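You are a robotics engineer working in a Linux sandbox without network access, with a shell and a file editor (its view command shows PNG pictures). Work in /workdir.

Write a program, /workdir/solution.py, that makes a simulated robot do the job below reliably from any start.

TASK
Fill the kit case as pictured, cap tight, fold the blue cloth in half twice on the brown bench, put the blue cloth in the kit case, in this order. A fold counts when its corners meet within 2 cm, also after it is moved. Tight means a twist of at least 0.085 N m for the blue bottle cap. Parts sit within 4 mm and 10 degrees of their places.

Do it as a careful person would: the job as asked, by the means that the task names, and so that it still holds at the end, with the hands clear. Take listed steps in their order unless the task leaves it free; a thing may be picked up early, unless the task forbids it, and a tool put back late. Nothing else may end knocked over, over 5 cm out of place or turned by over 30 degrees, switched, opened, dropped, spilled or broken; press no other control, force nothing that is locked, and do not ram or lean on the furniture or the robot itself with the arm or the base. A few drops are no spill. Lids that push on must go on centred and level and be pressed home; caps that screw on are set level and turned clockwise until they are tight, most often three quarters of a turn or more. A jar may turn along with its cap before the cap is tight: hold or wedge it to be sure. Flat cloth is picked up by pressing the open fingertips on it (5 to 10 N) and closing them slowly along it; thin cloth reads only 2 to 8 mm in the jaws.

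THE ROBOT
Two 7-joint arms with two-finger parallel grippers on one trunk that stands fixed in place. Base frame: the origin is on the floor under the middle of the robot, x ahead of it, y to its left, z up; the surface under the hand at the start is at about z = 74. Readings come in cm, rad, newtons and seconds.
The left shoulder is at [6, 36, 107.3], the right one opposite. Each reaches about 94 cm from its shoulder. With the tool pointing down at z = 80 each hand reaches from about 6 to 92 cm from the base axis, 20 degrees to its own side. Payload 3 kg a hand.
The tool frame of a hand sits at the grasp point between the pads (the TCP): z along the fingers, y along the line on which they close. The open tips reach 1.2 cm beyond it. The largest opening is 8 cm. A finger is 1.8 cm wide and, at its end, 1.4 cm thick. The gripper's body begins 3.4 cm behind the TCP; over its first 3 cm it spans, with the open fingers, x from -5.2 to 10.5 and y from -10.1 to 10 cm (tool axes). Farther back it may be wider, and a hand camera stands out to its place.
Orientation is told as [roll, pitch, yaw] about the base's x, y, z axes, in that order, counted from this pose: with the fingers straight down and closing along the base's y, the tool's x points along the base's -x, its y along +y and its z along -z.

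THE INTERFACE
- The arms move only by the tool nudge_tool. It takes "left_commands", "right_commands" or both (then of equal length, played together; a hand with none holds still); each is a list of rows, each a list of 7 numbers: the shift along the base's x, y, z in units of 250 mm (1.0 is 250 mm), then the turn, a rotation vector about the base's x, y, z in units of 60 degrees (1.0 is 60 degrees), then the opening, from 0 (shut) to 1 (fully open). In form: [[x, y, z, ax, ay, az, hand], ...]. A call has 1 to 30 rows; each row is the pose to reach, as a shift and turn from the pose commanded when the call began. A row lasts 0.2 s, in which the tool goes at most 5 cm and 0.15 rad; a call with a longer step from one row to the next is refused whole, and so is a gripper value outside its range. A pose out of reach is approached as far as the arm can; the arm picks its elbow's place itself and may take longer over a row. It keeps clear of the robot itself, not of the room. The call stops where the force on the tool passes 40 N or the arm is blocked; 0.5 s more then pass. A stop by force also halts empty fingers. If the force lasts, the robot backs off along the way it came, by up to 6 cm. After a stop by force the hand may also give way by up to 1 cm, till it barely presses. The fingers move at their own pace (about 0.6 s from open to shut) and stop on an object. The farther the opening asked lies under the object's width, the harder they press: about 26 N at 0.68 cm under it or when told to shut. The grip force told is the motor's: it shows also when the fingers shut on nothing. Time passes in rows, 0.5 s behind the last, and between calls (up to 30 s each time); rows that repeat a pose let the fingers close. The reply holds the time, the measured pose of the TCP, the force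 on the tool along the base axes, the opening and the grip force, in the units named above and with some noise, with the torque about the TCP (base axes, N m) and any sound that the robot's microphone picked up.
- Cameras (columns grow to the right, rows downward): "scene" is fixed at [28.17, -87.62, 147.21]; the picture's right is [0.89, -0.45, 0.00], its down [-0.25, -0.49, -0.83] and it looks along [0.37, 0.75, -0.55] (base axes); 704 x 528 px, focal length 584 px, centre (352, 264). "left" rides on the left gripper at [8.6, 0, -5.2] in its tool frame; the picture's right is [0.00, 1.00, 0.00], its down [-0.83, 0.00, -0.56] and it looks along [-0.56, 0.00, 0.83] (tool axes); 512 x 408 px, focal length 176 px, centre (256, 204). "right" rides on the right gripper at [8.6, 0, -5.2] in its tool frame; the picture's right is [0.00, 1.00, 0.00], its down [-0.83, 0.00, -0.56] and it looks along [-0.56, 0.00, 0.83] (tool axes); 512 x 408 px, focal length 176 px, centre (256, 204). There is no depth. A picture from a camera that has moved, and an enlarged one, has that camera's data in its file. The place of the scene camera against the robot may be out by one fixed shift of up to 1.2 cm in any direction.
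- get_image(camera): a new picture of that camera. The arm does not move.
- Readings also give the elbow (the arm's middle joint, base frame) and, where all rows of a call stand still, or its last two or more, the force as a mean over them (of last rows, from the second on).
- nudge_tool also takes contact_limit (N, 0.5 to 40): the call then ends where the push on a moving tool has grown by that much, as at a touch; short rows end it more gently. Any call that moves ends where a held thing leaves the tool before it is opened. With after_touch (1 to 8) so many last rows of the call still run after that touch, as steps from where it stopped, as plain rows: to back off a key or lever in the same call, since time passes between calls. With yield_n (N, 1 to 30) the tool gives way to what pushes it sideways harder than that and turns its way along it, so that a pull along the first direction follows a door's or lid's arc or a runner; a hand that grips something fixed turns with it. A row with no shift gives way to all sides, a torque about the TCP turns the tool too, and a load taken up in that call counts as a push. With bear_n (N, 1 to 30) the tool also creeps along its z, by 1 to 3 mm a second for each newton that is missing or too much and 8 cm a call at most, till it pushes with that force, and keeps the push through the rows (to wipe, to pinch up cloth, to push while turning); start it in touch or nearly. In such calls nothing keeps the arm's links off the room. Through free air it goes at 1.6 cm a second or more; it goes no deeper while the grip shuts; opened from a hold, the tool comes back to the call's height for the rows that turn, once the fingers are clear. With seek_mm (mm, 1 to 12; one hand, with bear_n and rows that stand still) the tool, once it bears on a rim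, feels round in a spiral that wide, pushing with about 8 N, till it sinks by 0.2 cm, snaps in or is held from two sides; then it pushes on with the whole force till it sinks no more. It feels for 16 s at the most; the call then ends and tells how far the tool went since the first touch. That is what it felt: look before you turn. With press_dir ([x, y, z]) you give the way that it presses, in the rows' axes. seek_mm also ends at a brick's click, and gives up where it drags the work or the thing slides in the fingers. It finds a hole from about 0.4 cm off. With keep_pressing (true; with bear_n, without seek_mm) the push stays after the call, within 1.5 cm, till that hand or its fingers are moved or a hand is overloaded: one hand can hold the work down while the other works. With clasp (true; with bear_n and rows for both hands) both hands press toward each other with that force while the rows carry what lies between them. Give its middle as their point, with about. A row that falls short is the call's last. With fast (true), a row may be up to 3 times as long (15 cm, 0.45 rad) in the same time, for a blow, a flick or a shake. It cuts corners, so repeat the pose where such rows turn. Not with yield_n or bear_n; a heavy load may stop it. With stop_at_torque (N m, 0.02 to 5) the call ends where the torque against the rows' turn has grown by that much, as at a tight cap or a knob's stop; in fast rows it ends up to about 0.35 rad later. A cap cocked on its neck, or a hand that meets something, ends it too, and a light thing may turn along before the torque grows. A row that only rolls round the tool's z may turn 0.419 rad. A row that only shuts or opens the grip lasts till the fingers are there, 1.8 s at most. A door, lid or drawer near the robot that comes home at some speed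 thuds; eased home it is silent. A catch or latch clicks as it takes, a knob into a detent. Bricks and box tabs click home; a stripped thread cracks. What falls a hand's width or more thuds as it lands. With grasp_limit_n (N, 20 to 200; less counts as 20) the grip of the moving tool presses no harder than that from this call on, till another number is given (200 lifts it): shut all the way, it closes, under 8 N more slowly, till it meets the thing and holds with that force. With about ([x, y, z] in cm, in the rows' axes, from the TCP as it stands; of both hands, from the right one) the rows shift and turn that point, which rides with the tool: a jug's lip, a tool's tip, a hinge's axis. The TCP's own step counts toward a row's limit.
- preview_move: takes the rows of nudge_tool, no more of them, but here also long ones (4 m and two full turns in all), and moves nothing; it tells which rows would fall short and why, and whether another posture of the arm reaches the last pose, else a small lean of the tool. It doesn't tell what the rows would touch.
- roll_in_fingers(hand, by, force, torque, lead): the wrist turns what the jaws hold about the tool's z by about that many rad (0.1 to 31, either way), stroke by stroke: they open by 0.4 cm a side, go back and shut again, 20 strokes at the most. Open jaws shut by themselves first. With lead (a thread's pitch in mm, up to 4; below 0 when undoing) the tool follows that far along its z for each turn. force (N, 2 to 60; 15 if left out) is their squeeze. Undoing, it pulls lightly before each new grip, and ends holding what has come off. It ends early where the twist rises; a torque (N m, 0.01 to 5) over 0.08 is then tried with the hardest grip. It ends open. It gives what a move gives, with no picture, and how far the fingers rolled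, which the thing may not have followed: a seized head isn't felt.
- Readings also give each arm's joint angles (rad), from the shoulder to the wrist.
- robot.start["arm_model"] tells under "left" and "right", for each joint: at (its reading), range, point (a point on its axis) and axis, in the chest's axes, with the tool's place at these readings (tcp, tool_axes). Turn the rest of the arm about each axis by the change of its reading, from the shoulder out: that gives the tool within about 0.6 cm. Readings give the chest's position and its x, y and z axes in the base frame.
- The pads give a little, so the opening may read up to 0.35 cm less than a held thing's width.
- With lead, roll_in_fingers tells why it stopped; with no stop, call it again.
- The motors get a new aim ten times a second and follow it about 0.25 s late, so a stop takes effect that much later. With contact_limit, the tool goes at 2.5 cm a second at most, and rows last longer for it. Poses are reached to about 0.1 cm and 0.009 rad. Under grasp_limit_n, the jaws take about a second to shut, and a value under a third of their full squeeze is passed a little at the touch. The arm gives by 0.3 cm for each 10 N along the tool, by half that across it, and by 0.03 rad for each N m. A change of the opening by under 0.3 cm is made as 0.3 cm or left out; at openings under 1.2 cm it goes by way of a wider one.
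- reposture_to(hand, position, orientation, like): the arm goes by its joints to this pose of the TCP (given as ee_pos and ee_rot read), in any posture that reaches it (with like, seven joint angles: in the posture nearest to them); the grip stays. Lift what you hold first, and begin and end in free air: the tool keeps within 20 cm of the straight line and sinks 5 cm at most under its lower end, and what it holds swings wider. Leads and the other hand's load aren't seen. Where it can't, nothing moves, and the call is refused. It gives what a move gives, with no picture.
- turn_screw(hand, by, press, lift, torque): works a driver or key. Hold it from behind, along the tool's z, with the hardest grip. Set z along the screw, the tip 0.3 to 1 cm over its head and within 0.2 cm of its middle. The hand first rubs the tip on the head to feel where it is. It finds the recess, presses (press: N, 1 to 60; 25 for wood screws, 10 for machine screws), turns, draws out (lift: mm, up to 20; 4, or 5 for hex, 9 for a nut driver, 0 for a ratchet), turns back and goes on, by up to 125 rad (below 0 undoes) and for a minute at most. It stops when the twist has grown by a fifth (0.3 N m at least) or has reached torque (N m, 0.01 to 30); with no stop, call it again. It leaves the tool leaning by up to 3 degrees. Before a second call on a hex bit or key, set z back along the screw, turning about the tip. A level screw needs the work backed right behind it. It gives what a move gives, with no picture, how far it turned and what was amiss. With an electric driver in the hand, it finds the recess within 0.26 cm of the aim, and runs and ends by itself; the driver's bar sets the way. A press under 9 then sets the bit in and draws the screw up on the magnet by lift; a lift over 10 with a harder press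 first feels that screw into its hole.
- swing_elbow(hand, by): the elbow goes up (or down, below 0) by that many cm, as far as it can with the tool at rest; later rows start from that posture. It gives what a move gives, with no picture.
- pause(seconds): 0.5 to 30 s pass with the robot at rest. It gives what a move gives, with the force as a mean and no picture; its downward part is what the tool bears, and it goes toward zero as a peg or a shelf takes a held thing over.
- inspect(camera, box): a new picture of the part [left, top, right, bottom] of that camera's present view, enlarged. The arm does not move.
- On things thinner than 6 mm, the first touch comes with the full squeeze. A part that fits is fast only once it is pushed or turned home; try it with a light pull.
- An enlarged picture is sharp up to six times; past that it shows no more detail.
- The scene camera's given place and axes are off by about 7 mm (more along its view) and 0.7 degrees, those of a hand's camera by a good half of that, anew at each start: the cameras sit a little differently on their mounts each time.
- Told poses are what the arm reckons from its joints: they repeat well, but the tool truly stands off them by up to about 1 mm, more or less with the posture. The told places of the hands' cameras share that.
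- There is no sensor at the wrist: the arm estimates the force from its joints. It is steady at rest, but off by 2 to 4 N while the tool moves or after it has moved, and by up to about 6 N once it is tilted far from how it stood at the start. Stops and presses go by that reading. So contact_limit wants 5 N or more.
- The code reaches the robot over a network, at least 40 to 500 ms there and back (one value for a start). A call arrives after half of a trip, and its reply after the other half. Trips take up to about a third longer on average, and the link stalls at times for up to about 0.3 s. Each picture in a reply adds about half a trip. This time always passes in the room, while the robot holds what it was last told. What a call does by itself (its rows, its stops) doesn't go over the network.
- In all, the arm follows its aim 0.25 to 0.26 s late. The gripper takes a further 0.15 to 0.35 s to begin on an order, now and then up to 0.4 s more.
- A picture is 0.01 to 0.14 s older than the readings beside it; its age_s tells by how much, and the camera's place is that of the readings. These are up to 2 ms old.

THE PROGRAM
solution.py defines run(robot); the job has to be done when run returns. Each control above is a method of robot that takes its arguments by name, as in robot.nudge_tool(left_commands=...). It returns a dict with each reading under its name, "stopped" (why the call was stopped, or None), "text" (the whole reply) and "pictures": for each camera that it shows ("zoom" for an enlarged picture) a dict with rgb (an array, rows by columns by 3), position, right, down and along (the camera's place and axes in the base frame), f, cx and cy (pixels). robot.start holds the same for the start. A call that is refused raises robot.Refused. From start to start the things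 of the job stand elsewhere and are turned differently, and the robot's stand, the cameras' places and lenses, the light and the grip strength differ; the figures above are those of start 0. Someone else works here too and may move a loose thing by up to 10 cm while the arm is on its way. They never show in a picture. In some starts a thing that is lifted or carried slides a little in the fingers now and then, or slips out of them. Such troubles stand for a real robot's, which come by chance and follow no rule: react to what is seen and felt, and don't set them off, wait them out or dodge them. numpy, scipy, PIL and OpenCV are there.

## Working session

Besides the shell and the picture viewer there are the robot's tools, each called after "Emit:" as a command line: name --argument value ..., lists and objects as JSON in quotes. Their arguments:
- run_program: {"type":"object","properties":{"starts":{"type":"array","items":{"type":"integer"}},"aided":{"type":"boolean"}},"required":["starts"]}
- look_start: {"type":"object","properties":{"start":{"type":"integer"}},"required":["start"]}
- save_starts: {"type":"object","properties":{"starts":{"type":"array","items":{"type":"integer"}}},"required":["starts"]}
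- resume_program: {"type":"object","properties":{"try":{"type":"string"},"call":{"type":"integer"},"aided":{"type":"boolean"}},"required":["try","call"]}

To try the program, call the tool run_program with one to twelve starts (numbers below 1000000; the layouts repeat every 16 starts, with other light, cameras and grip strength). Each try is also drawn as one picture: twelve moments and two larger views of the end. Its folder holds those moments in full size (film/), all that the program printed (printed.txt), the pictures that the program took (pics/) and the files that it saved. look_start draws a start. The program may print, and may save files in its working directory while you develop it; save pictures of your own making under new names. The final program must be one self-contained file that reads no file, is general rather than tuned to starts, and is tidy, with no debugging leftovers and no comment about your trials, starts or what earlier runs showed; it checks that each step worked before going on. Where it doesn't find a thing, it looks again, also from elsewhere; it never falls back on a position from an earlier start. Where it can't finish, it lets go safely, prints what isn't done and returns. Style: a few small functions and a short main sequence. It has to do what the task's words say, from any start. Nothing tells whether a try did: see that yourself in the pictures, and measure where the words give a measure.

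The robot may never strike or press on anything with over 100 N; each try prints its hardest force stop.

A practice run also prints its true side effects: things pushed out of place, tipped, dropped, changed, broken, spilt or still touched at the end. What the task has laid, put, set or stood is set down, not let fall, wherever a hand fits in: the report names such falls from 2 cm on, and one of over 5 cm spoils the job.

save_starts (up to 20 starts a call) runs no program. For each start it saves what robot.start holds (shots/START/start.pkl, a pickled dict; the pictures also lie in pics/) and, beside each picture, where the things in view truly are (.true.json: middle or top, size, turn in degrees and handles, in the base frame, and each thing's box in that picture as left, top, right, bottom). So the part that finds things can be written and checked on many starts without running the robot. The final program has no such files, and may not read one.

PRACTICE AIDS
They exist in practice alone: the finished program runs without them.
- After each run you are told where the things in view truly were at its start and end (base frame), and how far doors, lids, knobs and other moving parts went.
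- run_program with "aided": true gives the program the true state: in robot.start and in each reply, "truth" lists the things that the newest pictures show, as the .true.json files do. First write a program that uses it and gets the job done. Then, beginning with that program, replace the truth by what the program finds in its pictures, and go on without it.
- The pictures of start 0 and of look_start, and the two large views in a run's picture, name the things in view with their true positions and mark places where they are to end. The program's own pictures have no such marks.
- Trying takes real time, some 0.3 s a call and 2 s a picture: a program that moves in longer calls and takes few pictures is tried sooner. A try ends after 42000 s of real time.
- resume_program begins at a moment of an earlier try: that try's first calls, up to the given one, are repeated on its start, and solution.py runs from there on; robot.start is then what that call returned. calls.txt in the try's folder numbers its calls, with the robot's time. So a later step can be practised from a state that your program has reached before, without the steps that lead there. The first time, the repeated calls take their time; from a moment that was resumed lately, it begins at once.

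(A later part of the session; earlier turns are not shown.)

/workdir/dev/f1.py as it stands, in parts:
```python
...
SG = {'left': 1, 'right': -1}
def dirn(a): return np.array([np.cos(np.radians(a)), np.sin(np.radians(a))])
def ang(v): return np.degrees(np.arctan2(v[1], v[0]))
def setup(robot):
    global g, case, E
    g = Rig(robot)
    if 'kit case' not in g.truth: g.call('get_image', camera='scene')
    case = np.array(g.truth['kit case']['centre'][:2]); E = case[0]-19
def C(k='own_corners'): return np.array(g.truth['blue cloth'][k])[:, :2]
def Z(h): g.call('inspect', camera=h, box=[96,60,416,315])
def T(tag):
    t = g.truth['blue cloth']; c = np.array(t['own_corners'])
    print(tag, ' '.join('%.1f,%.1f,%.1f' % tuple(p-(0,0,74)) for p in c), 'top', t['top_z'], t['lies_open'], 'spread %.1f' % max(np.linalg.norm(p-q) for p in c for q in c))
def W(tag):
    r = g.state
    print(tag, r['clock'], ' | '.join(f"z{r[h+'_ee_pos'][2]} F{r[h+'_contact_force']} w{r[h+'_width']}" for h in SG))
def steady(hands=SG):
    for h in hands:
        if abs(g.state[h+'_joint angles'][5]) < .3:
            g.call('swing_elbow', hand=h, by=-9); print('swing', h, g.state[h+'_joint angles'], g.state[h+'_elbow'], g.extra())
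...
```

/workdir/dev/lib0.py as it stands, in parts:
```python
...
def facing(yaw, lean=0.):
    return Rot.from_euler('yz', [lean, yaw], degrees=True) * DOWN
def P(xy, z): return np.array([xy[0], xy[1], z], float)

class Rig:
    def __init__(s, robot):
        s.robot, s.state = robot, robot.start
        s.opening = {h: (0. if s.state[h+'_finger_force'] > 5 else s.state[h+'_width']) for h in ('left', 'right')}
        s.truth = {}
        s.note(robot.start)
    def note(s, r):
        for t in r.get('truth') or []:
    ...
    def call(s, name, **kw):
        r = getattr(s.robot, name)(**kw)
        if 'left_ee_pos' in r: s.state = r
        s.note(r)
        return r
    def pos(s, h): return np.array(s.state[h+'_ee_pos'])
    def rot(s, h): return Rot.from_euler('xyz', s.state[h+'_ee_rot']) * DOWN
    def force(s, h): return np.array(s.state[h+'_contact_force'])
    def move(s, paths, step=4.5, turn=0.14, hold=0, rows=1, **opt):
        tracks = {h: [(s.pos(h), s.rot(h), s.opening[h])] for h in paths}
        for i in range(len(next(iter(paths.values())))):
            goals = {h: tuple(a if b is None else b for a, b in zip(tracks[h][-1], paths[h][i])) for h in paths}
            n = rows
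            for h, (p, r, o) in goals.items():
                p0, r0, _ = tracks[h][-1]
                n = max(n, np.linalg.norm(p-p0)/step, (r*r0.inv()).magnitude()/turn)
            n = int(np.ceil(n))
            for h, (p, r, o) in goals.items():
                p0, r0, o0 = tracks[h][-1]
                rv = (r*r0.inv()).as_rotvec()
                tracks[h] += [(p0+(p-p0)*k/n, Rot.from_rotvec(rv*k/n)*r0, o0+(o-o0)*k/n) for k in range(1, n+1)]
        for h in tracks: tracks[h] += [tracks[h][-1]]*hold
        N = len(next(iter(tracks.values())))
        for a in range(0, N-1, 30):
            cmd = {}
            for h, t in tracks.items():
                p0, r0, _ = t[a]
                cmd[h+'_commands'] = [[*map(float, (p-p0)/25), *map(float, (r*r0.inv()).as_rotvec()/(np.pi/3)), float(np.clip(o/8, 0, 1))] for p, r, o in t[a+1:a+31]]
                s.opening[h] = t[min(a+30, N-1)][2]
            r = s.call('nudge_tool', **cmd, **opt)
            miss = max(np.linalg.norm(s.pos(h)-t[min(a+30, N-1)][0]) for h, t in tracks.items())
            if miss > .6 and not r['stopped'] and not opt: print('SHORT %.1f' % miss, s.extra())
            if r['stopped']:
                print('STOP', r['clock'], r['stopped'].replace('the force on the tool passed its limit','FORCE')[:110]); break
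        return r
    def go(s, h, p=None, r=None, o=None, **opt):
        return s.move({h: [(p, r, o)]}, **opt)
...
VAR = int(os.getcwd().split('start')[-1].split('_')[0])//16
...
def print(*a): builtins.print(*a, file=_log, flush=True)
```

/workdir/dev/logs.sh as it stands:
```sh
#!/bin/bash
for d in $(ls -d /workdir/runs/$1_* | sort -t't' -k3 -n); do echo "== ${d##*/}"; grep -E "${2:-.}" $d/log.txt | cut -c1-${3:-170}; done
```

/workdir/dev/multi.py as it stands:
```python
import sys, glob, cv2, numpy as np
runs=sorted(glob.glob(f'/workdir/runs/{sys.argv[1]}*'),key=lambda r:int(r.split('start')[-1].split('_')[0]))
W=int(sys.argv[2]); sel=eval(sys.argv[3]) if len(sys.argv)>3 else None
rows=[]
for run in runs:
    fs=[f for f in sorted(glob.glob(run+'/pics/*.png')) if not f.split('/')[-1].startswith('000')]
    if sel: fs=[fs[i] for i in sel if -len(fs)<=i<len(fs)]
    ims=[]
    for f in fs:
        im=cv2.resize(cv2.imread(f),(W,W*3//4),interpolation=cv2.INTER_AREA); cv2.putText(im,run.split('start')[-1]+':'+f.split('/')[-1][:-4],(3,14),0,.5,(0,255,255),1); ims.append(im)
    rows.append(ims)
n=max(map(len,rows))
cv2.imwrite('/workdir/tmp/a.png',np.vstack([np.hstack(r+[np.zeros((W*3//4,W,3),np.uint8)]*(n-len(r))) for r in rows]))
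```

```bash
cd /workdir; dev/logs.sh 017 "variant|fold|half|over|STOP|SHORT|shut|lost"; grep -h swing runs/017_start{0,30}/log.txt; python3 dev/multi.py 017 230 "[2,3,5,7,8,9]"
```

```text
== 017_start0
variant (5, 5.5, 3) 30.0
fold1 29.0,-3.5,0.1 58.4,-3.7,0.1 58.9,-2.9,0.1 28.6,-2.5,0.1 top 75.9 0.52 spread 30.3
shut 50.5 z75.43 F[-2.7, 9.4, 37.1] w0.34 | z75.41 F[-0.6, -7.6, 32.1] w0.29
half 54.4,-3.6,11.4 40.1,-3.5,0.1 36.3,-5.1,0.1 54.4,-1.6,10.2 top 87.3 0.36 spread 21.4
over 43.5,-5.3,4.7 40.1,-3.5,0.1 36.1,-5.1,0.1 43.1,-3.3,3.5 top 80.5 0.28 spread 8.7
fold2 40.0,-6.3,2.1 40.0,-3.3,0.1 35.7,-5.2,0.1 38.7,-4.9,1.6 top 77.2 0.28 spread 4.9
== 017_start9
variant (5, 5.5, 3) 35.0
SHORT 13.1 ['left hand out of reach, approached as far as the arm can: row 21 (row 21: the arm would meet the other arm; short by 1.0 cm and 0.052 rad)']
SHORT 4.1 ['right hand out of reach, approached as far as the arm can: row 19 (row 19: joint 1 at its end (1 is at the shoulder); short by 2.1 cm and 0.0 rad)']
fold1 33.5,-10.9,0.1 63.1,-11.8,0.3 63.3,-12.0,0.1 33.1,-10.5,0.1 top 75.7 0.53 spread 30.2
shut 50.3 z75.4 F[-3.9, -0.7, 10.7] w0.26 | z75.48 F[-3.0, 0.2, 12.4] w1.04
half 59.8,-11.1,12.3 40.3,-6.6,0.1 39.9,-7.7,0.1 59.3,-10.2,10.7 top 87.1 0.35 spread 23.6
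over 47.0,-8.6,5.4 41.1,-7.6,0.1 40.9,-8.8,0.1 46.0,-7.7,4.1 top 80.4 0.26 spread 8.1
fold2 42.2,-7.8,1.6 41.1,-7.7,0.1 41.0,-8.9,0.1 41.8,-6.5,0.5 top 78.9 0.26 spread 2.6
== 017_start16
variant (9, 5.5, 3) 30.0
fold1 29.1,-2.3,0.3 58.5,-1.1,0.3 58.6,-2.6,0.1 28.3,-2.2,0.1 top 75.8 0.53 spread 30.3
shut 51.2 z75.38 F[-3.4, 2.7, 15.4] w0.33 | z75.38 F[-1.7, -2.4, 19.6] w0.32
SHORT 17.8 ['left hand out of reach, approached as far as the arm can: row 6 (row 6: joint 3, 5, 6 at its end (1 is at the shoulder); short by 1.4 cm and 0.017 rad)']
SHORT 19.6 ['left hand out of reach, approached as far as the arm can: row 1 (row 1: joint 5, 6 at its end (1 is at the shoulder); short by 1.6 cm and 0.0 rad)']
half 33.9,-1.8,17.2 53.7,-2.9,0.2 54.0,-4.0,0.1 35.2,-1.7,15.6 top 91.2 0.34 spread 26.5
SHORT 26.4 ['left hand out of reach, approached as far as the arm can: row 2 (row 2: joint 3, 5, 6 at its end (1 is at the shoulder); short by 1.6 cm and 0.017 rad)']
SHORT 23.5 ['left hand out of reach, approached as far as the arm can: row 1 (row 1: joint 3, 5, 6 at its end (1 is at the shoulder); short by 0.8 cm and 0.017 rad)']
over 38.8,-2.0,16.6 53.7,-2.9,0.2 54.0,-4.0,0.1 39.4,-1.8,14.4 top 90.6 0.29 spread 22.5
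SHORT 20.6 ['left hand out of reach, approached as far as the arm can: row 1 (row 1: joint 3, 5, 6 at its end (1 is at the shoulder); short by 4.0 cm and 0.07 rad)']
SHORT 19.2 ['left hand out of reach, approached as far as the arm can: row 1 (row 1: joint 3, 5, 6 at its end (1 is at the shoulder); short by 1.7 cm and 0.0 rad)']
fold2 43.9,-2.4,1.8 53.7,-2.9,0.2 54.0,-4.0,0.1 42.9,-1.1,0.6 top 79.2 0.33 spread 11.5
== 017_start30
variant (9, 5.5, 3) 20.0
STOP 15.4 stopped in row 13 (left hand): FORCE at 52 N (the readings are from after the stop); the commanded pose is now
SHORT 3.9 ['left hand out of reach, approached as far as the arm can: row 28 (row 28: the arm would meet the other arm; short by 0.9 cm and 0.035 rad)']
SHORT 12.7 ['left hand out of reach, approached as far as the arm can: row 1 (row 1: the arm would meet the other arm; short by 1.1 cm and 0.052 rad)']
SHORT 29.6 ['left hand out of reach, approached as far as the arm can: row 1 (row 1: the arm would meet the other arm; short by 1.6 cm and 0.087 rad)']
SHORT 18.1 ['left hand out of reach, approached as far as the arm can: row 5 (row 5: joint 2, 4 at its end (1 is at the shoulder); short by 1.1 cm and 0.017 rad)']
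fold1 18.4,-3.2,0.1 46.0,-14.1,0.1 47.2,-14.1,0.1 19.9,-1.6,0.1 top 76.5 0.42 spread 30.8
STOP 48.7 stopped in row 16 (left hand): FORCE at 50 N (the readings are from after the stop); the commanded pose is now
shut 48.7 z75.28 F[-0.5, -0.7, -0.4] w5.26 | z75.46 F[0.1, 1.4, 2.1] w1.5
STOP 49.9 stopped in row 2 (left hand): FORCE at 51 N (the readings are from after the stop); the commanded pose is now 
half 44.6,-3.5,13.0 22.6,-3.7,0.3 36.7,-4.6,0.1 26.6,-8.7,0.3 top 87.0 0.29 spread 25.4
over 35.9,-0.6,6.0 22.6,-3.5,0.3 36.7,-4.5,0.1 26.9,-8.7,0.3 top 80.0 0.26 spread 14.8
fold2 30.8,-0.7,2.3 22.6,-3.5,0.3 36.7,-4.5,0.1 26.8,-8.7,0.3 top 77.5 0.27 spread 14.1
== 017_start32
variant (13, 5.5, 3) 30.0
fold1 29.1,-3.5,0.1 58.7,-3.1,0.1 58.9,-2.7,0.1 28.7,-2.6,0.1 top 75.9 0.52 spread 30.2
STOP 50.0 stopped in row 12 (left hand): the held thing left the tool; the commanded pose is now the measured one
shut 50.0 z75.28 F[-3.0, -3.3, 4.2] w3.53 | z75.3 F[0.2, -0.1, 1.8] w4.07
SHORT 18.3 ['left hand out of reach, approached as far as the arm can: row 6 (row 6: joint 3, 5, 6 at its end (1 is at the shoulder); short by 2.1 cm and 0.0 rad)']
== 017_start44
variant (13, 5.5, 3) 30.0
SHORT 14.4 ['left hand out of reach, approached as far as the arm can: row 20 (row 20: the arm would meet the other arm; short by 0.4 cm and 0.017 rad)']
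SHORT 30.8 ['left hand out of reach, approached as far as the arm can: row 1 (row 1: the arm would meet the other arm; short by 1.7 cm and 0.087 rad)']
fold1 28.5,-4.1,0.0 52.3,-20.9,0.1 51.5,-23.4,0.1 30.0,-4.7,0.1 top 75.9 0.42 spread 30.0
STOP 44.0 stopped in row 18 (left hand): FORCE at 48 N (the readings are from after the stop); the commanded pose is now
shut 44.0 z75.25 F[1.1, -1.0, -1.4] w5.45 | z75.41 F[1.1, 1.2, 0.1] w1.08
swing left [-0.937, 0.803, 1.091, 2.658, -1.529, 0.693, -0.019] [26.9, 52.1, 126.49] []
swing left [-0.691, 0.834, 1.152, 2.697, -1.702, 0.721, 0.379] [30.61, 46.59, 126.0] []
swing left [-0.792, 0.789, 1.108, 2.747, -1.604, 0.684, 0.159] [28.78, 48.62, 126.99] []
swing right [-0.791, -0.869, 2.005, 2.695, 1.588, 0.768, 1.424] [-7.2, -12.0, 125.01] []
swing right [-0.248, 0.866, 1.166, 2.635, -1.717, 0.846, 0.791] [33.18, -35.1, 125.29] []
```

View /workdir/tmp/a.png

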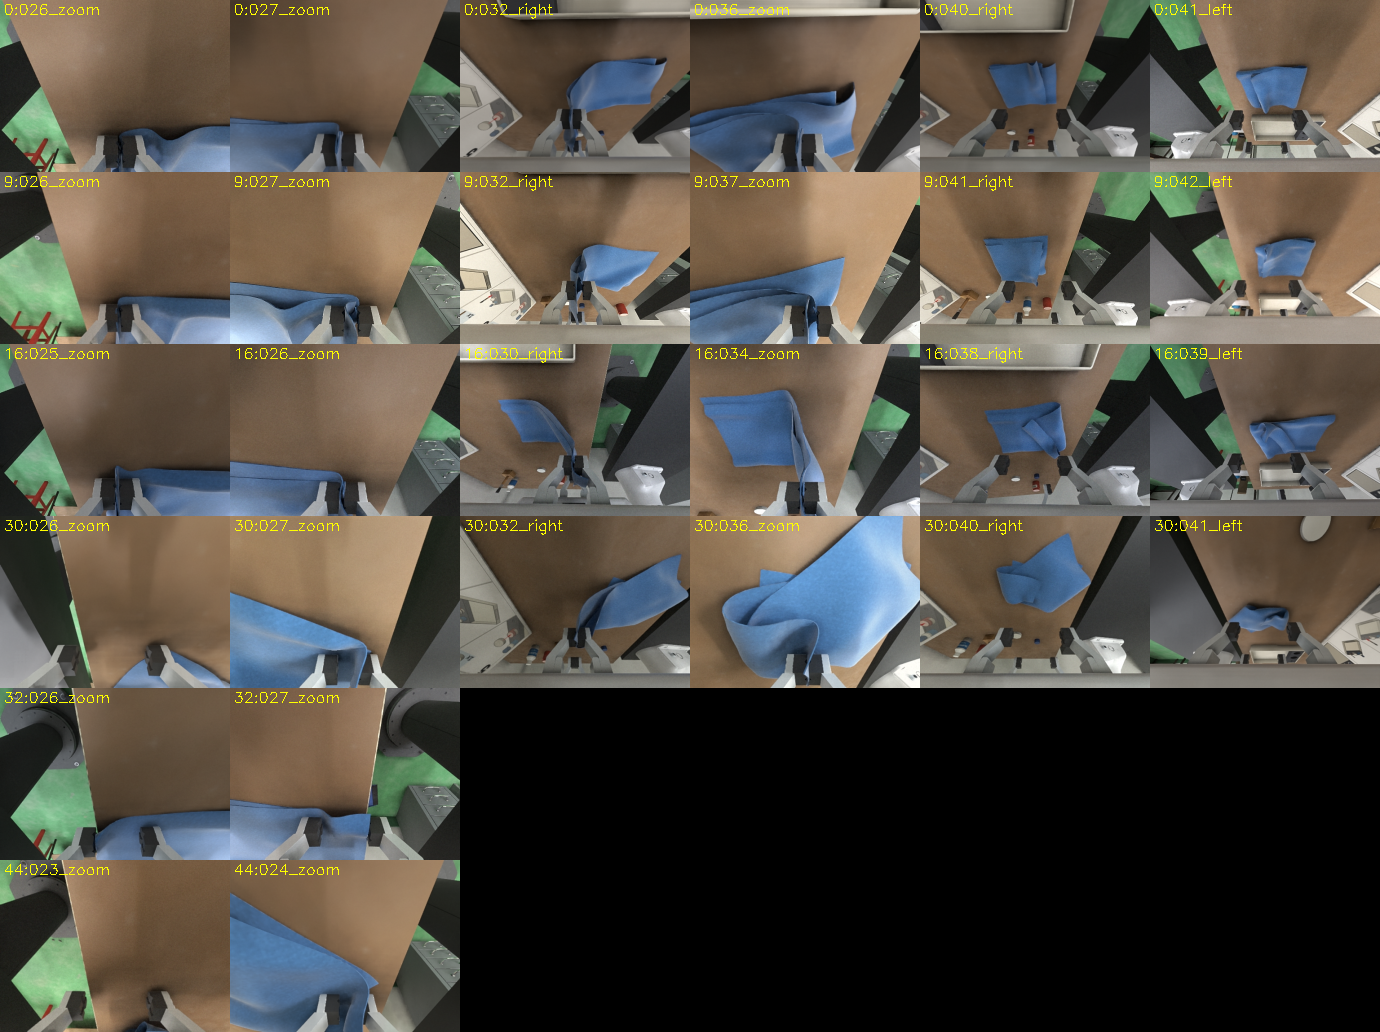

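```bash
cd /workdir/dev; python3 - <<'E'
s=open('lib0.py').read()
s=s.replace("        s.truth = {}\n","        s.truth = {}\n        s.aim = {h: (s.pos(h), s.rot(h)) for h in s.opening}\n")
s=s.replace("tracks = {h: [(s.pos(h), s.rot(h), s.opening[h])] for h in paths}","tracks = {h: [(*s.aim[h], s.opening[h])] for h in paths}")
s=s.replace("                s.opening[h] = t[min(a+30, N-1)][2]\n","                s.opening[h] = t[min(a+30, N-1)][2]; s.aim[h] = t[min(a+30, N-1)][:2]\n")
s=s.replace("            if r['stopped']:\n","""            if r['stopped'] or 'bear_n' in opt or 'out of reach' in r['text']:
                for h in tracks: s.aim[h] = (s.pos(h), s.rot(h))
            if r['stopped']:
""")
open('lib0.py','w').write(s)
E
cat > e5.py <<'E'
def run(robot):
    setup(robot)
    def press(h, a, lean=0):
        R = facing(-90*SG[h], lean); a = np.array(a, float)
        low = .9*abs(R.apply([1,0,0])[2])
        g.move({h: [(P(a, 86), R, 4.5), (P(a, 76), R, 4.5)]})
        out = []
        for z in (75.27, 75.2, 75.13, 75.05):
            r = g.move({h: [(P(a, z+low-(.1 if a[1] < -45 else 0)), R, 4.5)]}, step=.2, hold=6)
            out.append('%.2f/%.0f' % (g.pos(h)[2]-75, g.force(h)[2]))
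            if r['stopped']: break
        print(h, a, 'd%.0f' % np.linalg.norm(a-(6, 36*SG[h])), g.state[h+'_joint angles'][4:6], *out)
        g.move({h: [(P(a, 86), None, 4.5)]})
    lean = [0, 0, 12][VAR]
    if VAR == 1:
        for x in (32, 36, 40, 44, 48): press('right', (x, -50))
    else:
        g.go('left', P((40,45),100))
        for x in (29, 33, 38, 43, 47): press('right', (x, -10), lean)
    g.go('right', P((40,-45),100))
    for x in (29, 33, 38, 43, 47): press('left', (x, 2 if VAR == 1 else 6), lean)
E
cat lib0.py f1.py e5.py > ../solution.py
```

```text
(no output)
```

Emit:
run_program --starts '[14,30,46]' --aided true

```text
start 14: the program ran to its end; ended at 130 s after 60 calls; force stops 2, the hardest at 54 N; side effects: none; picture: runs/018_start14/film.png
truly, at the start (base frame, cm): silver dip bottle middle [62.7, 29.0, 77.6], turned -15.0 degrees; red polish pot middle [58.5, 36.8, 76.1], turned 177.0 degrees; round brush middle [51.0, 27.1, 79.2], turned 98.0 degrees; blue bottle cap middle [31.4, 29.9, 74.8], turned -59.0 degrees; white pot lid middle [40.1, 24.7, 74.5], turned -43.0 degrees; blue cloth middle [43.3, 0.8, 74.0], its own corners [[28.4, 17.2, 74.1], [27.0, -13.0, 74.1], [57.3, -15.0, 74.1], [58.7, 15.3, 74.1]], 100% lying open; brown bench top [54.0, -2.0, 74.0], turned -90.0 degrees; kit case top [36.0, -32.0, 74.4], turned -90.0 degrees; care kit leaflet middle [70.1, -4.0, 87.3], turned -90.0 degrees; kit case middle [39.0, -32.0, 75.5], turned -90.0 degrees; brush block middle [51.0, 27.1, 75.2], turned -82.0 degrees
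truly, at the end (base frame, cm): silver dip bottle middle [62.7, 29.0, 77.6], turned -15.0 degrees; red polish pot middle [58.5, 36.8, 76.1], turned 177.0 degrees; round brush middle [51.0, 27.1, 79.2], turned 98.0 degrees; blue bottle cap middle [31.4, 29.9, 74.8], turned -59.0 degrees; white pot lid middle [40.1, 24.7, 74.5], turned -43.0 degrees; blue cloth middle [43.3, 0.8, 74.0], its own corners [[28.4, 17.1, 74.1], [27.0, -13.0, 74.1], [57.3, -15.0, 74.1], [58.7, 15.3, 74.1]], 100% lying open; brown bench top [54.0, -2.0, 74.0], turned -90.0 degrees; kit case top [36.0, -32.0, 74.4], turned -90.0 degrees; brush block middle [51.0, 27.1, 75.2], turned -82.0 degrees; care kit leaflet middle [70.1, -4.0, 87.3], turned -90.0 degrees; kit case middle [39.0, -32.0, 75.5], turned -90.0 degrees

start 30: the program ran to its end; ended at 118 s after 59 calls; force stops 1, the hardest at 40 N; side effects: none; picture: runs/018_start30/film.png
truly, at the start (base frame, cm): silver dip bottle middle [62.7, 29.0, 77.6], turned -15.0 degrees; red polish pot middle [58.5, 36.8, 76.1], turned 177.0 degrees; round brush middle [51.0, 27.1, 79.2], turned 98.0 degrees; blue bottle cap middle [31.4, 29.9, 74.8], turned -59.0 degrees; white pot lid middle [40.1, 24.7, 74.5], turned -43.0 degrees; blue cloth middle [43.3, 0.8, 74.0], its own corners [[28.4, 17.2, 74.1], [27.0, -13.0, 74.1], [57.3, -15.0, 74.1], [58.7, 15.3, 74.1]], 100% lying open; brown bench top [54.0, -2.0, 74.0], turned -90.0 degrees; kit case top [36.0, -32.0, 74.4], turned -90.0 degrees; brush block middle [51.0, 27.1, 75.2], turned -82.0 degrees; care kit leaflet middle [70.1, -4.0, 87.3], turned -90.0 degrees; kit case middle [39.0, -32.0, 75.5], turned -90.0 degrees
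truly, at the end (base frame, cm): silver dip bottle middle [62.7, 29.0, 77.6], turned -15.0 degrees; red polish pot middle [58.5, 36.8, 76.1], turned 177.0 degrees; round brush middle [51.0, 27.1, 79.2], turned 98.0 degrees; blue bottle cap middle [31.4, 29.9, 74.8], turned -59.0 degrees; white pot lid middle [40.1, 24.7, 74.5], turned -43.0 degrees; blue cloth middle [43.3, 0.8, 74.0], its own corners [[28.3, 17.1, 74.1], [27.0, -13.0, 74.1], [57.3, -15.0, 74.1], [58.6, 15.3, 74.1]], 100% lying open; brown bench top [54.0, -2.0, 74.0], turned -90.0 degrees; kit case top [36.0, -32.0, 74.4], turned -90.0 degrees; care kit leaflet middle [70.1, -4.0, 87.3], turned -90.0 degrees; brush block middle [51.0, 27.1, 75.2], turned -82.0 degrees; kit case middle [39.0, -32.0, 75.5], turned -90.0 degrees

start 46: the program ran to its end; ended at 134 s after 62 calls; force stops 0; side effects: none; picture: runs/018_start46/film.png
truly, at the start (base frame, cm): silver dip bottle middle [62.7, 29.0, 77.6], turned -15.0 degrees; red polish pot middle [58.5, 36.8, 76.1], turned 177.0 degrees; round brush middle [51.0, 27.1, 79.2], turned 98.0 degrees; blue bottle cap middle [31.4, 29.9, 74.8], turned -59.0 degrees; white pot lid middle [40.1, 24.7, 74.5], turned -43.0 degrees; blue cloth middle [43.3, 0.8, 74.0], its own corners [[28.4, 17.2, 74.1], [27.0, -13.0, 74.1], [57.3, -15.0, 74.1], [58.7, 15.3, 74.1]], 100% lying open; brown bench top [54.0, -2.0, 74.0], turned -90.0 degrees; kit case top [36.0, -32.0, 74.4], turned -90.0 degrees; care kit leaflet middle [70.1, -4.0, 87.3], turned -90.0 degrees; brush block middle [51.0, 27.1, 75.2], turned -82.0 degrees; kit case middle [39.0, -32.0, 75.5], turned -90.0 degrees
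truly, at the end (base frame, cm): silver dip bottle middle [62.7, 29.0, 77.6], turned -15.0 degrees; red polish pot middle [58.5, 36.8, 76.1], turned 177.0 degrees; round brush middle [51.0, 27.1, 79.2], turned 98.0 degrees; blue bottle cap middle [31.4, 29.9, 74.8], turned -59.0 degrees; white pot lid middle [40.1, 24.7, 74.5], turned -43.0 degrees; blue cloth middle [43.3, 0.8, 74.0], its own corners [[28.4, 17.2, 74.1], [26.9, -13.0, 74.1], [57.3, -15.0, 74.1], [58.7, 15.3, 74.1]], 100% lying open; brown bench top [54.0, -2.0, 74.0], turned -90.0 degrees; kit case top [36.0, -32.0, 74.4], turned -90.0 degrees; brush block middle [51.0, 27.1, 75.2], turned -82.0 degrees; care kit leaflet middle [70.1, -4.0, 87.3], turned -90.0 degrees; kit case middle [39.0, -32.0, 75.5], turned -90.0 degrees
```

```bash
cd /workdir; dev/logs.sh 018 . 80
```

```text
== 018_start14
STOP 13.0 stopped in row 7 (right hand): FORCE at 45 N (the readings are from af
right [ 29. -10.] d35 [-0.279, -0.016] 0.36/4 0.35/4 0.35/-2
right [ 33. -10.] d37 [-0.293, 0.056] 0.35/11 0.36/1 0.36/0 0.33/33
right [ 38. -10.] d41 [-0.253, 0.126] 0.34/4 0.34/10 0.33/17 0.34/2
right [ 43. -10.] d45 [-0.26, 0.199] 0.36/0 0.35/4 0.35/4 0.35/6
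right [ 47. -10.] d49 [-0.225, 0.26] 0.35/2 0.35/5 0.35/5 0.34/7
left [29.  6.] d38 [-0.265, 0.047] 0.31/3 0.31/3 0.29/22 0.29/11
STOP 90.8 stopped in row 6 (left hand): FORCE at 54 N (the readings are from aft
left [33.  6.] d40 [-0.239, 0.11] 0.35/1 0.34/4 0.36/1
left [38.  6.] d44 [-0.243, 0.175] 0.33/4 0.33/4 0.32/15 0.33/3
left [43.  6.] d48 [-0.201, 0.241] 0.34/4 0.34/4 0.33/8 0.33/8
left [47.  6.] d51 [-0.208, 0.302] 0.32/4 0.32/4 0.32/6 0.32/9
== 018_start30
SHORT 5.1 ['right hand out of reach, approached as far as the arm can: row 14 (r
right [ 32. -50.] d30 [1.477, 0.086] 0.18/2 0.18/6 0.18/10 0.18/10
STOP 24.0 stopped in row 7 (right hand): FORCE at 40 N (the readings are from af
right [ 36. -50.] d33 [1.689, 0.852] 0.19/-0
right [ 40. -50.] d37 [1.616, 0.836] 0.18/2 0.18/2 0.18/3 0.18/6
right [ 44. -50.] d40 [1.545, 0.836] 0.16/0 0.15/3 0.15/3 0.15/6
right [ 48. -50.] d44 [1.482, 0.846] 0.22/1 0.16/3 0.16/4 0.16/7
left [29.  2.] d41 [-0.476, 0.133] 0.32/4 0.32/4 0.32/7 0.31/10
left [33.  2.] d43 [-0.429, 0.182] 0.34/3 0.34/4 0.32/16 0.34/3
left [38.  2.] d47 [-0.424, 0.243] 0.36/3 0.36/3 0.35/6 0.36/4
left [43.  2.] d50 [-0.41, 0.311] 0.36/3 0.36/4 0.35/6 0.35/9
left [47.  2.] d53 [-0.368, 0.363] 0.36/2 0.36/3 0.35/5 0.35/8
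== 018_start46
right [ 29. -10.] d35 [-0.677, 0.332] 0.49/2 0.48/4 0.48/4 0.44/24
right [ 33. -10.] d37 [-0.635, 0.365] 0.52/0 0.50/4 0.49/24 0.48/6
right [ 38. -10.] d41 [-0.611, 0.414] 0.52/2 0.51/5 0.51/5 0.51/6
right [ 43. -10.] d45 [-0.581, 0.468] 0.49/1 0.48/3 0.48/3 0.47/6
right [ 47. -10.] d49 [-0.538, 0.508] 0.54/0 0.51/2 0.51/3 0.50/6
left [29.  6.] d38 [-0.599, 0.394] 0.49/3 0.47/3 0.44/28 0.45/10
left [33.  6.] d40 [-0.59, 0.433] 0.51/1 0.50/3 0.49/8 0.46/21
left [38.  6.] d44 [-0.552, 0.473] 0.51/3 0.51/3 0.50/7 0.50/7
left [43.  6.] d48 [-0.536, 0.524] 0.50/2 0.49/4 0.48/7 0.48/7
left [47.  6.] d51 [-0.522, 0.569] 0.51/2 0.50/4 0.49/7 0.49/7
```

```bash
cd /workdir/dev; python3 - <<'E'
s=open('f1.py').read()
s=s[:s.index('def steady')]+'''
def press(a, R, O, depth=.12, top=76., z=75.27):
    g.move({h: [(P(a[h], top+6), R[h], O), (P(a[h], top), R[h], O)] for h in a})
    g.move({h: [(P(a[h], z), R[h], O)] for h in a}, step=.15, hold=1)
    return {h: g.pos(h)[2]-depth for h in a}
def fold1(xf=7, yc=30, ahead=5.6, stagger=0):
    e, O, s = -0.4, 4.5, 2.5
    nl, nr, fr, fl = C()
    v = (nl-nr)/np.linalg.norm(nl-nr); u = np.array([v[1], -v[0]]); y = ang(u)
    R = {h: facing(y-90*SG[h]) for h in SG}
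    a = {'left': nl+(e+O/2)*u-s*v, 'right': nr+(e+O/2)*u+s*v}
    g.move({h: [(P(a[h], 95), R[h], O)] for h in a})
    z = press(a, R, O)
    g.move({h: [(P(a[h], z[h]), None, O)]+[(P(a[h]+u*O/2*k/10, z[h]), None, O*(1-k/10)) for k in range(1, 11)] for h in a}, hold=3)
    L = 27.2; half = np.linalg.norm(a['left']-a['right'])/2-.1; m0 = (a['left']+a['right'])/2+u*O/2
    def pair(pts, o=0, **kw):
        g.move({h: [(P(m+sg*half*dirn(yy+90), 75.3+z), Rot.from_euler('yz', [t, yy], degrees=True)*facing(-90*sg), o) for m, z, yy, t in pts] for h, sg in SG.items()}, **kw)
    m1 = np.array([E+xf-2, case[1]+yc])
    pair([(m0,3,y,0), (m0+4*u,15,y,0), (m0+4*u,L+1.5,y,0), (m1, L+1.5, 0, 0)], step=2.5, hold=3)
    if min(g.state[h+'_width'] for h in a) < .12: W('lost'); return False
    pair([(m1+2*X,L,0,0), (m1+11*X,L-4,0,0), (m1+24*X,L-17,0,0)], step=2)
    g.call('get_image', camera='left'); c = C()
    H = 3.
    yy = ang(c[3]-c[2])-90; m2 = (c[2]+c[3])/2+ahead*X+stagger*Y
    pair([(m2+x*X, z, yy, t) for x, z, t in [(8,7.5,15),(3,5,30),(0,H,30)]], step=1.5)
    pair([(m2-3*X, H, yy, 30)], o=6, rows=2, hold=2)
    pair([(m2-3*X, 12, yy, 0)], o=6, step=2)
    g.call('get_image', camera='left'); T('fold1')
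    return True
'''
open('f1.py','w').write(s)
E
cat > f2.py <<'E'
def fold2(s=4, O=5, depth=.25, th=35, phi=50, r=11, rel=(3, 0), orel=6):
    h = 'left'
    c = C(); v = c[0]+c[3]-c[1]-c[2]; v /= np.linalg.norm(v); u = np.array([v[1], -v[0]]); y = ang(u)
    end = min(c[1]@v, c[2]@v); side = (c[1]+c[2])@u/2
    a = (side+s)*u+(end-.4+O/2)*v
    g.move({'right': [(P((E+15, case[1]-15), 100), facing(0), 8)], h: [(P(a+10*v, 88), facing(y), O)]})
    z = press({h: a}, {h: facing(y)}, O, depth, z=75.33)[h]; Z(h)
    g.move({h: [(P(a, z), None, O)]+[(P(a+v*O/2*k/10, z), None, O*(1-k/10)) for k in range(1, 11)]}, hold=3); W('shut'); Z(h)
    M = (side+s)*u+(c.mean(0)@v)*v; r0 = 15.15-(O-.4)
    def at(t, rr, f):
        R = Rot.from_rotvec(-P(u, 0)*np.radians(f))*facing(y); t = np.radians(t)
        return (P(M-v*rr*np.cos(t), 74.2+rr*np.sin(t))-1.25*R.apply([0, 0, 1]), R, 0)
    g.move({h: [at(t, r0-.5, 0) for t in (15, 30, 45, 60, 75)]}, step=2)
    g.call('get_image', camera=h); T('up')
    ts = np.linspace(90, 180-th, 6)
    g.move({h: [at(t, r0-.5+(r-11+.5)*k/5, phi*(k+1)/6) for k, t in enumerate(ts)]}, step=2)
    g.call('get_image', camera=h); T('over')
    p, R = g.aim[h]
    g.move({h: [(p+P(v*rel[0], rel[1]), R, orel)]}, rows=3, hold=2)
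    g.move({h: [(p+P(v*8, 2), R, orel), (P(M+7*v, 92), facing(y), 8)]}, step=2)
    g.call('get_image', camera=h); T('fold2')
E
cat > e6.py <<'E'
def run(robot):
    setup(robot)
    print('variant', VARS[VAR], E)
    if fold1(): fold2(**VARS[VAR])
VARS = [dict(s=3), dict(s=6), dict(s=3, th=22, phi=35), dict(s=6, th=22, phi=35), dict(s=4.5, th=45, phi=60), dict(s=4.5, th=35, phi=20)]
E
cat lib0.py f1.py f2.py e6.py > ../solution.py
```

```text
(no output)
```

Emit:
run_program --starts '[0,16,32,48,64,80]' --aided true

```text
start 0: the program ran to its end; ended at 50 s after 24 calls; force stops 0; side effects: none; picture: runs/019_start0/film.png
truly, at the start (base frame, cm): silver dip bottle middle [71.6, 45.4, 77.6], turned 162.0 degrees; red polish pot middle [42.6, 40.7, 76.1], turned 57.0 degrees; round brush middle [70.7, 36.8, 79.2], turned 89.0 degrees; blue bottle cap middle [42.3, 31.1, 74.8], turned 29.0 degrees; white pot lid middle [52.6, 33.1, 74.5], turned 79.0 degrees; blue cloth middle [51.8, 6.5, 74.0], its own corners [[35.5, 21.6, 74.1], [36.8, -8.7, 74.1], [67.1, -8.0, 74.1], [65.9, 22.2, 74.1]], 100% lying open; brown bench top [64.0, 8.0, 74.0], turned -90.0 degrees; kit case top [46.0, -22.0, 74.4], turned -90.0 degrees; brush block middle [70.7, 36.8, 75.2], turned -91.0 degrees; kit case middle [49.0, -22.0, 75.5], turned -90.0 degrees
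truly, at the end (base frame, cm): silver dip bottle middle [71.6, 45.4, 77.6], turned 162.0 degrees; red polish pot middle [42.6, 40.7, 76.1], turned 57.0 degrees; round brush middle [70.7, 36.8, 79.2], turned 89.0 degrees; blue bottle cap middle [42.3, 31.1, 74.8], turned 29.0 degrees; white pot lid middle [52.6, 33.1, 74.5], turned 79.0 degrees; blue cloth middle [42.9, 14.8, 74.6], its own corners [[36.1, 22.5, 74.1], [36.4, 22.0, 76.1], [36.8, 20.4, 76.3], [37.2, 22.4, 74.1]], 25% lying open; brown bench top [64.0, 8.0, 74.0], turned -90.0 degrees; kit case top [46.0, -22.0, 74.4], turned -90.0 degrees; kit case middle [49.0, -22.0, 75.5], turned -90.0 degrees

start 16: the program ran to its end; ended at 46 s after 24 calls; force stops 0; side effects: none; picture: runs/019_start16/film.png
truly, at the start (base frame, cm): silver dip bottle middle [71.6, 45.4, 77.6], turned 162.0 degrees; red polish pot middle [42.6, 40.7, 76.1], turned 57.0 degrees; round brush middle [70.7, 36.8, 79.2], turned 89.0 degrees; blue bottle cap middle [42.3, 31.1, 74.8], turned 29.0 degrees; white pot lid middle [52.6, 33.1, 74.5], turned 79.0 degrees; blue cloth middle [51.8, 6.5, 74.0], its own corners [[35.5, 21.6, 74.1], [36.8, -8.7, 74.1], [67.1, -8.0, 74.1], [65.9, 22.2, 74.1]], 100% lying open; brown bench top [64.0, 8.0, 74.0], turned -90.0 degrees; kit case top [46.0, -22.0, 74.4], turned -90.0 degrees; care kit leaflet middle [84.4, -3.9, 87.3], turned -85.0 degrees; kit case middle [49.0, -22.0, 75.5], turned -90.0 degrees; brush block middle [70.7, 36.8, 75.2], turned -91.0 degrees
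truly, at the end (base frame, cm): silver dip bottle middle [71.6, 45.4, 77.6], turned 162.0 degrees; red polish pot middle [42.6, 40.7, 76.1], turned 57.0 degrees; blue bottle cap middle [42.3, 31.1, 74.8], turned 29.0 degrees; white pot lid middle [52.6, 33.1, 74.5], turned 79.0 degrees; blue cloth middle [43.3, 12.9, 74.5], its own corners [[36.6, 21.7, 74.1], [39.9, 17.9, 75.5], [31.4, 4.7, 74.1], [37.5, 22.5, 74.1]], 36% lying open; brown bench top [64.0, 8.0, 74.0], turned -90.0 degrees; kit case top [46.0, -22.0, 74.4], turned -90.0 degrees; kit case middle [49.0, -22.0, 75.5], turned -90.0 degrees

start 32: the program ran to its end; ended at 50 s after 24 calls; force stops 0; side effects: none; picture: runs/019_start32/film.png
truly, at the start (base frame, cm): silver dip bottle middle [71.6, 45.4, 77.6], turned 162.0 degrees; red polish pot middle [42.6, 40.7, 76.1], turned 57.0 degrees; round brush middle [70.7, 36.8, 79.2], turned 89.0 degrees; blue bottle cap middle [42.3, 31.1, 74.8], turned 29.0 degrees; white pot lid middle [52.6, 33.1, 74.5], turned 79.0 degrees; blue cloth middle [51.8, 6.5, 74.0], its own corners [[35.5, 21.6, 74.1], [36.8, -8.7, 74.1], [67.1, -8.0, 74.1], [65.9, 22.2, 74.1]], 100% lying open; brown bench top [64.0, 8.0, 74.0], turned -90.0 degrees; kit case top [46.0, -22.0, 74.4], turned -90.0 degrees; brush block middle [70.7, 36.8, 75.2], turned -91.0 degrees; kit case middle [49.0, -22.0, 75.5], turned -90.0 degrees
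truly, at the end (base frame, cm): silver dip bottle middle [71.6, 45.4, 77.6], turned 162.0 degrees; red polish pot middle [42.6, 40.7, 76.1], turned 57.0 degrees; round brush middle [70.7, 36.8, 79.2], turned 89.0 degrees; blue bottle cap middle [42.3, 31.1, 74.8], turned 29.0 degrees; white pot lid middle [52.6, 33.1, 74.5], turned 79.0 degrees; blue cloth middle [43.0, 14.7, 74.9], its own corners [[36.4, 22.0, 74.2], [37.1, 22.5, 75.5], [36.7, 20.7, 75.7], [37.3, 22.3, 74.1]], 25% lying open; brown bench top [64.0, 8.0, 74.0], turned -90.0 degrees; kit case top [46.0, -22.0, 74.4], turned -90.0 degrees; kit case middle [49.0, -22.0, 75.5], turned -90.0 degrees; brush block middle [70.7, 36.8, 75.2], turned -91.0 degrees

start 48: the program ran to its end; ended at 51 s after 24 calls; force stops 0; side effects: none; picture: runs/019_start48/film.png
truly, at the start (base frame, cm): silver dip bottle middle [71.6, 45.4, 77.6], turned 162.0 degrees; red polish pot middle [42.6, 40.7, 76.1], turned 57.0 degrees; round brush middle [70.7, 36.8, 79.2], turned 89.0 degrees; blue bottle cap middle [42.3, 31.1, 74.8], turned 29.0 degrees; white pot lid middle [52.6, 33.1, 74.5], turned 79.0 degrees; blue cloth middle [51.8, 6.5, 74.0], its own corners [[35.5, 21.6, 74.1], [36.8, -8.7, 74.1], [67.1, -8.0, 74.1], [65.9, 22.2, 74.1]], 100% lying open; brown bench top [64.0, 8.0, 74.0], turned -90.0 degrees; kit case top [46.0, -22.0, 74.4], turned -90.0 degrees; care kit leaflet middle [84.4, -3.9, 87.3], turned -85.0 degrees; brush block middle [70.7, 36.8, 75.2], turned -91.0 degrees; kit case middle [49.0, -22.0, 75.5], turned -90.0 degrees
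truly, at the end (base frame, cm): silver dip bottle middle [71.6, 45.4, 77.6], turned 162.0 degrees; red polish pot middle [42.6, 40.7, 76.1], turned 57.0 degrees; round brush middle [70.7, 36.8, 79.2], turned 89.0 degrees; blue bottle cap middle [42.3, 31.1, 74.8], turned 29.0 degrees; white pot lid middle [52.6, 33.1, 74.5], turned 79.0 degrees; blue cloth middle [43.9, 16.4, 74.5], its own corners [[36.4, 22.2, 74.1], [37.1, 25.0, 75.2], [36.8, 18.8, 76.7], [37.3, 22.5, 74.1]], 28% lying open; brown bench top [64.0, 8.0, 74.0], turned -90.0 degrees; kit case top [46.0, -22.0, 74.4], turned -90.0 degrees; kit case middle [49.0, -22.0, 75.5], turned -90.0 degrees; brush block middle [70.7, 36.8, 75.2], turned -91.0 degrees

start 64: the program ran to its end; ended at 46 s after 24 calls; force stops 0; side effects: none; picture: runs/019_start64/film.png
truly, at the start (base frame, cm): silver dip bottle middle [71.6, 45.4, 77.6], turned 162.0 degrees; red polish pot middle [42.6, 40.7, 76.1], turned 57.0 degrees; round brush middle [70.7, 36.8, 79.2], turned 89.0 degrees; blue bottle cap middle [42.3, 31.1, 74.8], turned 29.0 degrees; white pot lid middle [52.6, 33.1, 74.5], turned 79.0 degrees; blue cloth middle [51.8, 6.5, 74.0], its own corners [[35.5, 21.6, 74.1], [36.8, -8.7, 74.1], [67.1, -8.0, 74.1], [65.9, 22.2, 74.1]], 100% lying open; brown bench top [64.0, 8.0, 74.0], turned -90.0 degrees; kit case top [46.0, -22.0, 74.4], turned -90.0 degrees; kit case middle [49.0, -22.0, 75.5], turned -90.0 degrees; care kit leaflet middle [84.4, -3.9, 87.3], turned -85.0 degrees; brush block middle [70.7, 36.8, 75.2], turned -91.0 degrees
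truly, at the end (base frame, cm): silver dip bottle middle [71.6, 45.4, 77.6], turned 162.0 degrees; red polish pot middle [42.6, 40.7, 76.1], turned 57.0 degrees; round brush middle [70.7, 36.8, 79.2], turned 89.0 degrees; blue bottle cap middle [42.3, 31.1, 74.8], turned 29.0 degrees; white pot lid middle [52.6, 33.1, 74.5], turned 79.0 degrees; blue cloth middle [43.4, 12.0, 74.7], its own corners [[36.9, 22.0, 74.1], [39.8, 21.5, 74.7], [33.1, 0.3, 74.1], [37.5, 22.6, 74.1]], 37% lying open; brown bench top [64.0, 8.0, 74.0], turned -90.0 degrees; kit case top [46.0, -22.0, 74.4], turned -90.0 degrees; kit case middle [49.0, -22.0, 75.5], turned -90.0 degrees; brush block middle [70.7, 36.8, 75.2], turned -91.0 degrees

start 80: the program ran to its end; ended at 53 s after 24 calls; force stops 0; side effects: none; picture: runs/019_start80/film.png
truly, at the start (base frame, cm): silver dip bottle middle [71.6, 45.4, 77.6], turned 162.0 degrees; red polish pot middle [42.6, 40.7, 76.1], turned 57.0 degrees; round brush middle [70.7, 36.8, 79.2], turned 89.0 degrees; blue bottle cap middle [42.3, 31.1, 74.8], turned 29.0 degrees; white pot lid middle [52.6, 33.1, 74.5], turned 79.0 degrees; blue cloth middle [51.8, 6.5, 74.0], its own corners [[35.5, 21.6, 74.1], [36.8, -8.7, 74.1], [67.1, -8.0, 74.1], [65.9, 22.2, 74.1]], 100% lying open; brown bench top [64.0, 8.0, 74.0], turned -90.0 degrees; kit case top [46.0, -22.0, 74.4], turned -90.0 degrees; brush block middle [70.7, 36.8, 75.2], turned -91.0 degrees; care kit leaflet middle [84.4, -3.9, 87.3], turned -85.0 degrees; kit case middle [49.0, -22.0, 75.5], turned -90.0 degrees
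truly, at the end (base frame, cm): silver dip bottle middle [71.6, 45.4, 77.6], turned 162.0 degrees; red polish pot middle [42.6, 40.7, 76.1], turned 57.0 degrees; blue bottle cap middle [42.3, 31.1, 74.8], turned 29.0 degrees; white pot lid middle [52.6, 33.1, 74.5], turned 79.0 degrees; blue cloth middle [43.3, 15.5, 74.6], its own corners [[35.7, 22.3, 74.1], [36.6, 23.8, 75.8], [36.6, 21.1, 75.8], [37.4, 22.6, 74.1]], 26% lying open; brown bench top [64.0, 8.0, 74.0], turned -90.0 degrees; kit case top [46.0, -22.0, 74.4], turned -90.0 degrees; kit case middle [49.0, -22.0, 75.5], turned -90.0 degrees
```

```bash
cd /workdir; dev/logs.sh 019 "variant|fold|up|over|STOP|SHORT|shut|lost" 120; python3 dev/multi.py 019 270 "[2,3,4,5,6]"
```

```text
== 019_start0
variant {'s': 3} 30.0
fold1 36.6,22.7,0.1 36.4,-6.6,0.1 36.9,-7.4,0.1 37.4,22.9,0.1 top 76.0 0.52 spread 30.3
shut 38.2 z75.4 F[-0.1, -4.0, 6.7] w0.48 | z100.03 F[1.2, 1.6, -1.0] w7.99
up 36.5,22.5,0.1 36.7,4.6,11.2 37.3,5.2,10.5 37.2,22.4,0.1 top 86.4 0.35 spread 21.1
over 36.5,22.5,0.1 36.8,17.2,7.5 37.5,16.8,6.6 37.2,22.4,0.1 top 82.1 0.25 spread 9.1
fold2 36.1,22.5,0.1 36.4,22.0,2.1 36.8,20.4,2.3 37.2,22.4,0.1 top 77.1 0.25 spread 3.1
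== 019_start16
variant {'s': 6} 30.0
fold1 36.8,22.2,0.1 38.4,-7.3,0.2 37.0,-7.3,0.1 37.6,23.0,0.1 top 75.9 0.53 spread 30.3
shut 35.7 z75.38 F[-0.8, -2.5, 4.3] w1.11 | z100.01 F[-1.8, 0.6, -0.4] w7.82
up 36.8,21.7,0.1 38.3,4.4,10.3 38.4,-7.2,0.1 37.5,22.5,0.1 top 85.5 0.43 spread 29.7
over 36.8,21.7,0.1 38.0,16.6,6.4 32.0,4.4,0.1 37.5,22.5,0.1 top 83.0 0.35 spread 18.9
fold2 36.6,21.7,0.1 39.9,17.9,1.5 31.4,4.7,0.1 37.5,22.5,0.1 top 77.2 0.36 spread 18.8
== 019_start32
variant {'s': 3, 'th': 22, 'phi': 35} 30.0
fold1 36.8,22.5,0.1 37.6,-7.1,0.2 37.2,-7.4,0.1 37.5,22.9,0.1 top 75.8 0.52 spread 30.3
shut 37.9 z75.4 F[-0.7, -1.8, 5.2] w0.42 | z100.02 F[-1.0, 3.8, 0.4] w7.83
up 36.5,22.0,0.1 37.7,4.4,11.1 37.3,4.8,9.9 37.3,22.3,0.1 top 86.4 0.36 spread 21.0
over 36.5,22.1,0.1 37.6,17.5,5.6 37.2,17.1,4.5 37.3,22.3,0.1 top 80.4 0.26 spread 7.3
fold2 36.4,22.0,0.2 37.1,22.5,1.5 36.7,20.7,1.7 37.3,22.3,0.1 top 78.8 0.25 spread 2.3
== 019_start48
variant {'s': 6, 'th': 22, 'phi': 35} 30.0
fold1 36.7,22.5,0.1 37.6,-7.2,0.2 36.9,-7.3,0.1 37.3,22.9,0.1 top 75.8 0.53 spread 30.2
shut 38.2 z75.4 F[0.0, -2.9, 5.8] w1.34 | z100.02 F[2.1, 0.6, 0.0] w7.97
up 36.7,22.2,0.1 40.3,1.8,11.1 38.1,2.5,8.2 37.3,22.5,0.1 top 85.9 0.35 spread 23.6
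over 36.7,22.2,0.1 40.1,15.2,6.7 37.9,14.4,4.1 37.3,22.5,0.1 top 80.7 0.24 spread 10.2
fold2 36.4,22.2,0.1 37.1,25.0,1.2 36.8,18.8,2.7 37.3,22.5,0.1 top 77.4 0.28 spread 6.4
== 019_start64
variant {'s': 4.5, 'th': 45, 'phi': 60} 30.0
fold1 37.1,22.4,0.1 38.3,-7.2,0.2 37.2,-7.3,0.1 37.6,23.0,0.1 top 75.8 0.53 spread 30.3
shut 35.8 z75.36 F[-0.6, -2.8, 5.3] w1.01 | z100.03 F[0.0, 0.0, 1.6] w7.78
up 37.1,22.1,0.1 38.0,4.6,10.9 37.8,-6.8,0.1 37.5,22.6,0.1 top 85.8 0.45 spread 29.4
over 37.1,22.1,0.1 38.2,16.0,7.9 33.2,0.3,0.1 37.5,22.6,0.1 top 83.9 0.37 spread 22.7
fold2 36.9,22.0,0.1 39.8,21.5,0.7 33.1,0.3,0.1 37.5,22.6,0.1 top 78.1 0.37 spread 22.7
== 019_start80
variant {'s': 4.5, 'th': 35, 'phi': 20} 30.0
fold1 36.1,22.6,0.1 37.1,-7.1,0.2 37.2,-7.3,0.1 37.5,23.0,0.1 top 76.0 0.52 spread 30.3
shut 41.1 z75.36 F[1.0, -1.1, 3.4] w0.42 | z99.99 F[-0.9, 0.3, 1.6] w7.83
up 36.0,22.3,0.1 37.1,4.2,10.4 37.4,4.5,10.1 37.4,22.6,0.1 top 85.7 0.36 spread 21.1
over 36.0,22.4,0.2 36.9,15.7,7.1 37.2,15.9,6.6 37.4,22.6,0.1 top 82.0 0.25 spread 9.8
fold2 35.7,22.3,0.1 36.6,23.8,1.8 36.6,21.1,1.8 37.4,22.6,0.1 top 77.5 0.26 spread 2.7
```

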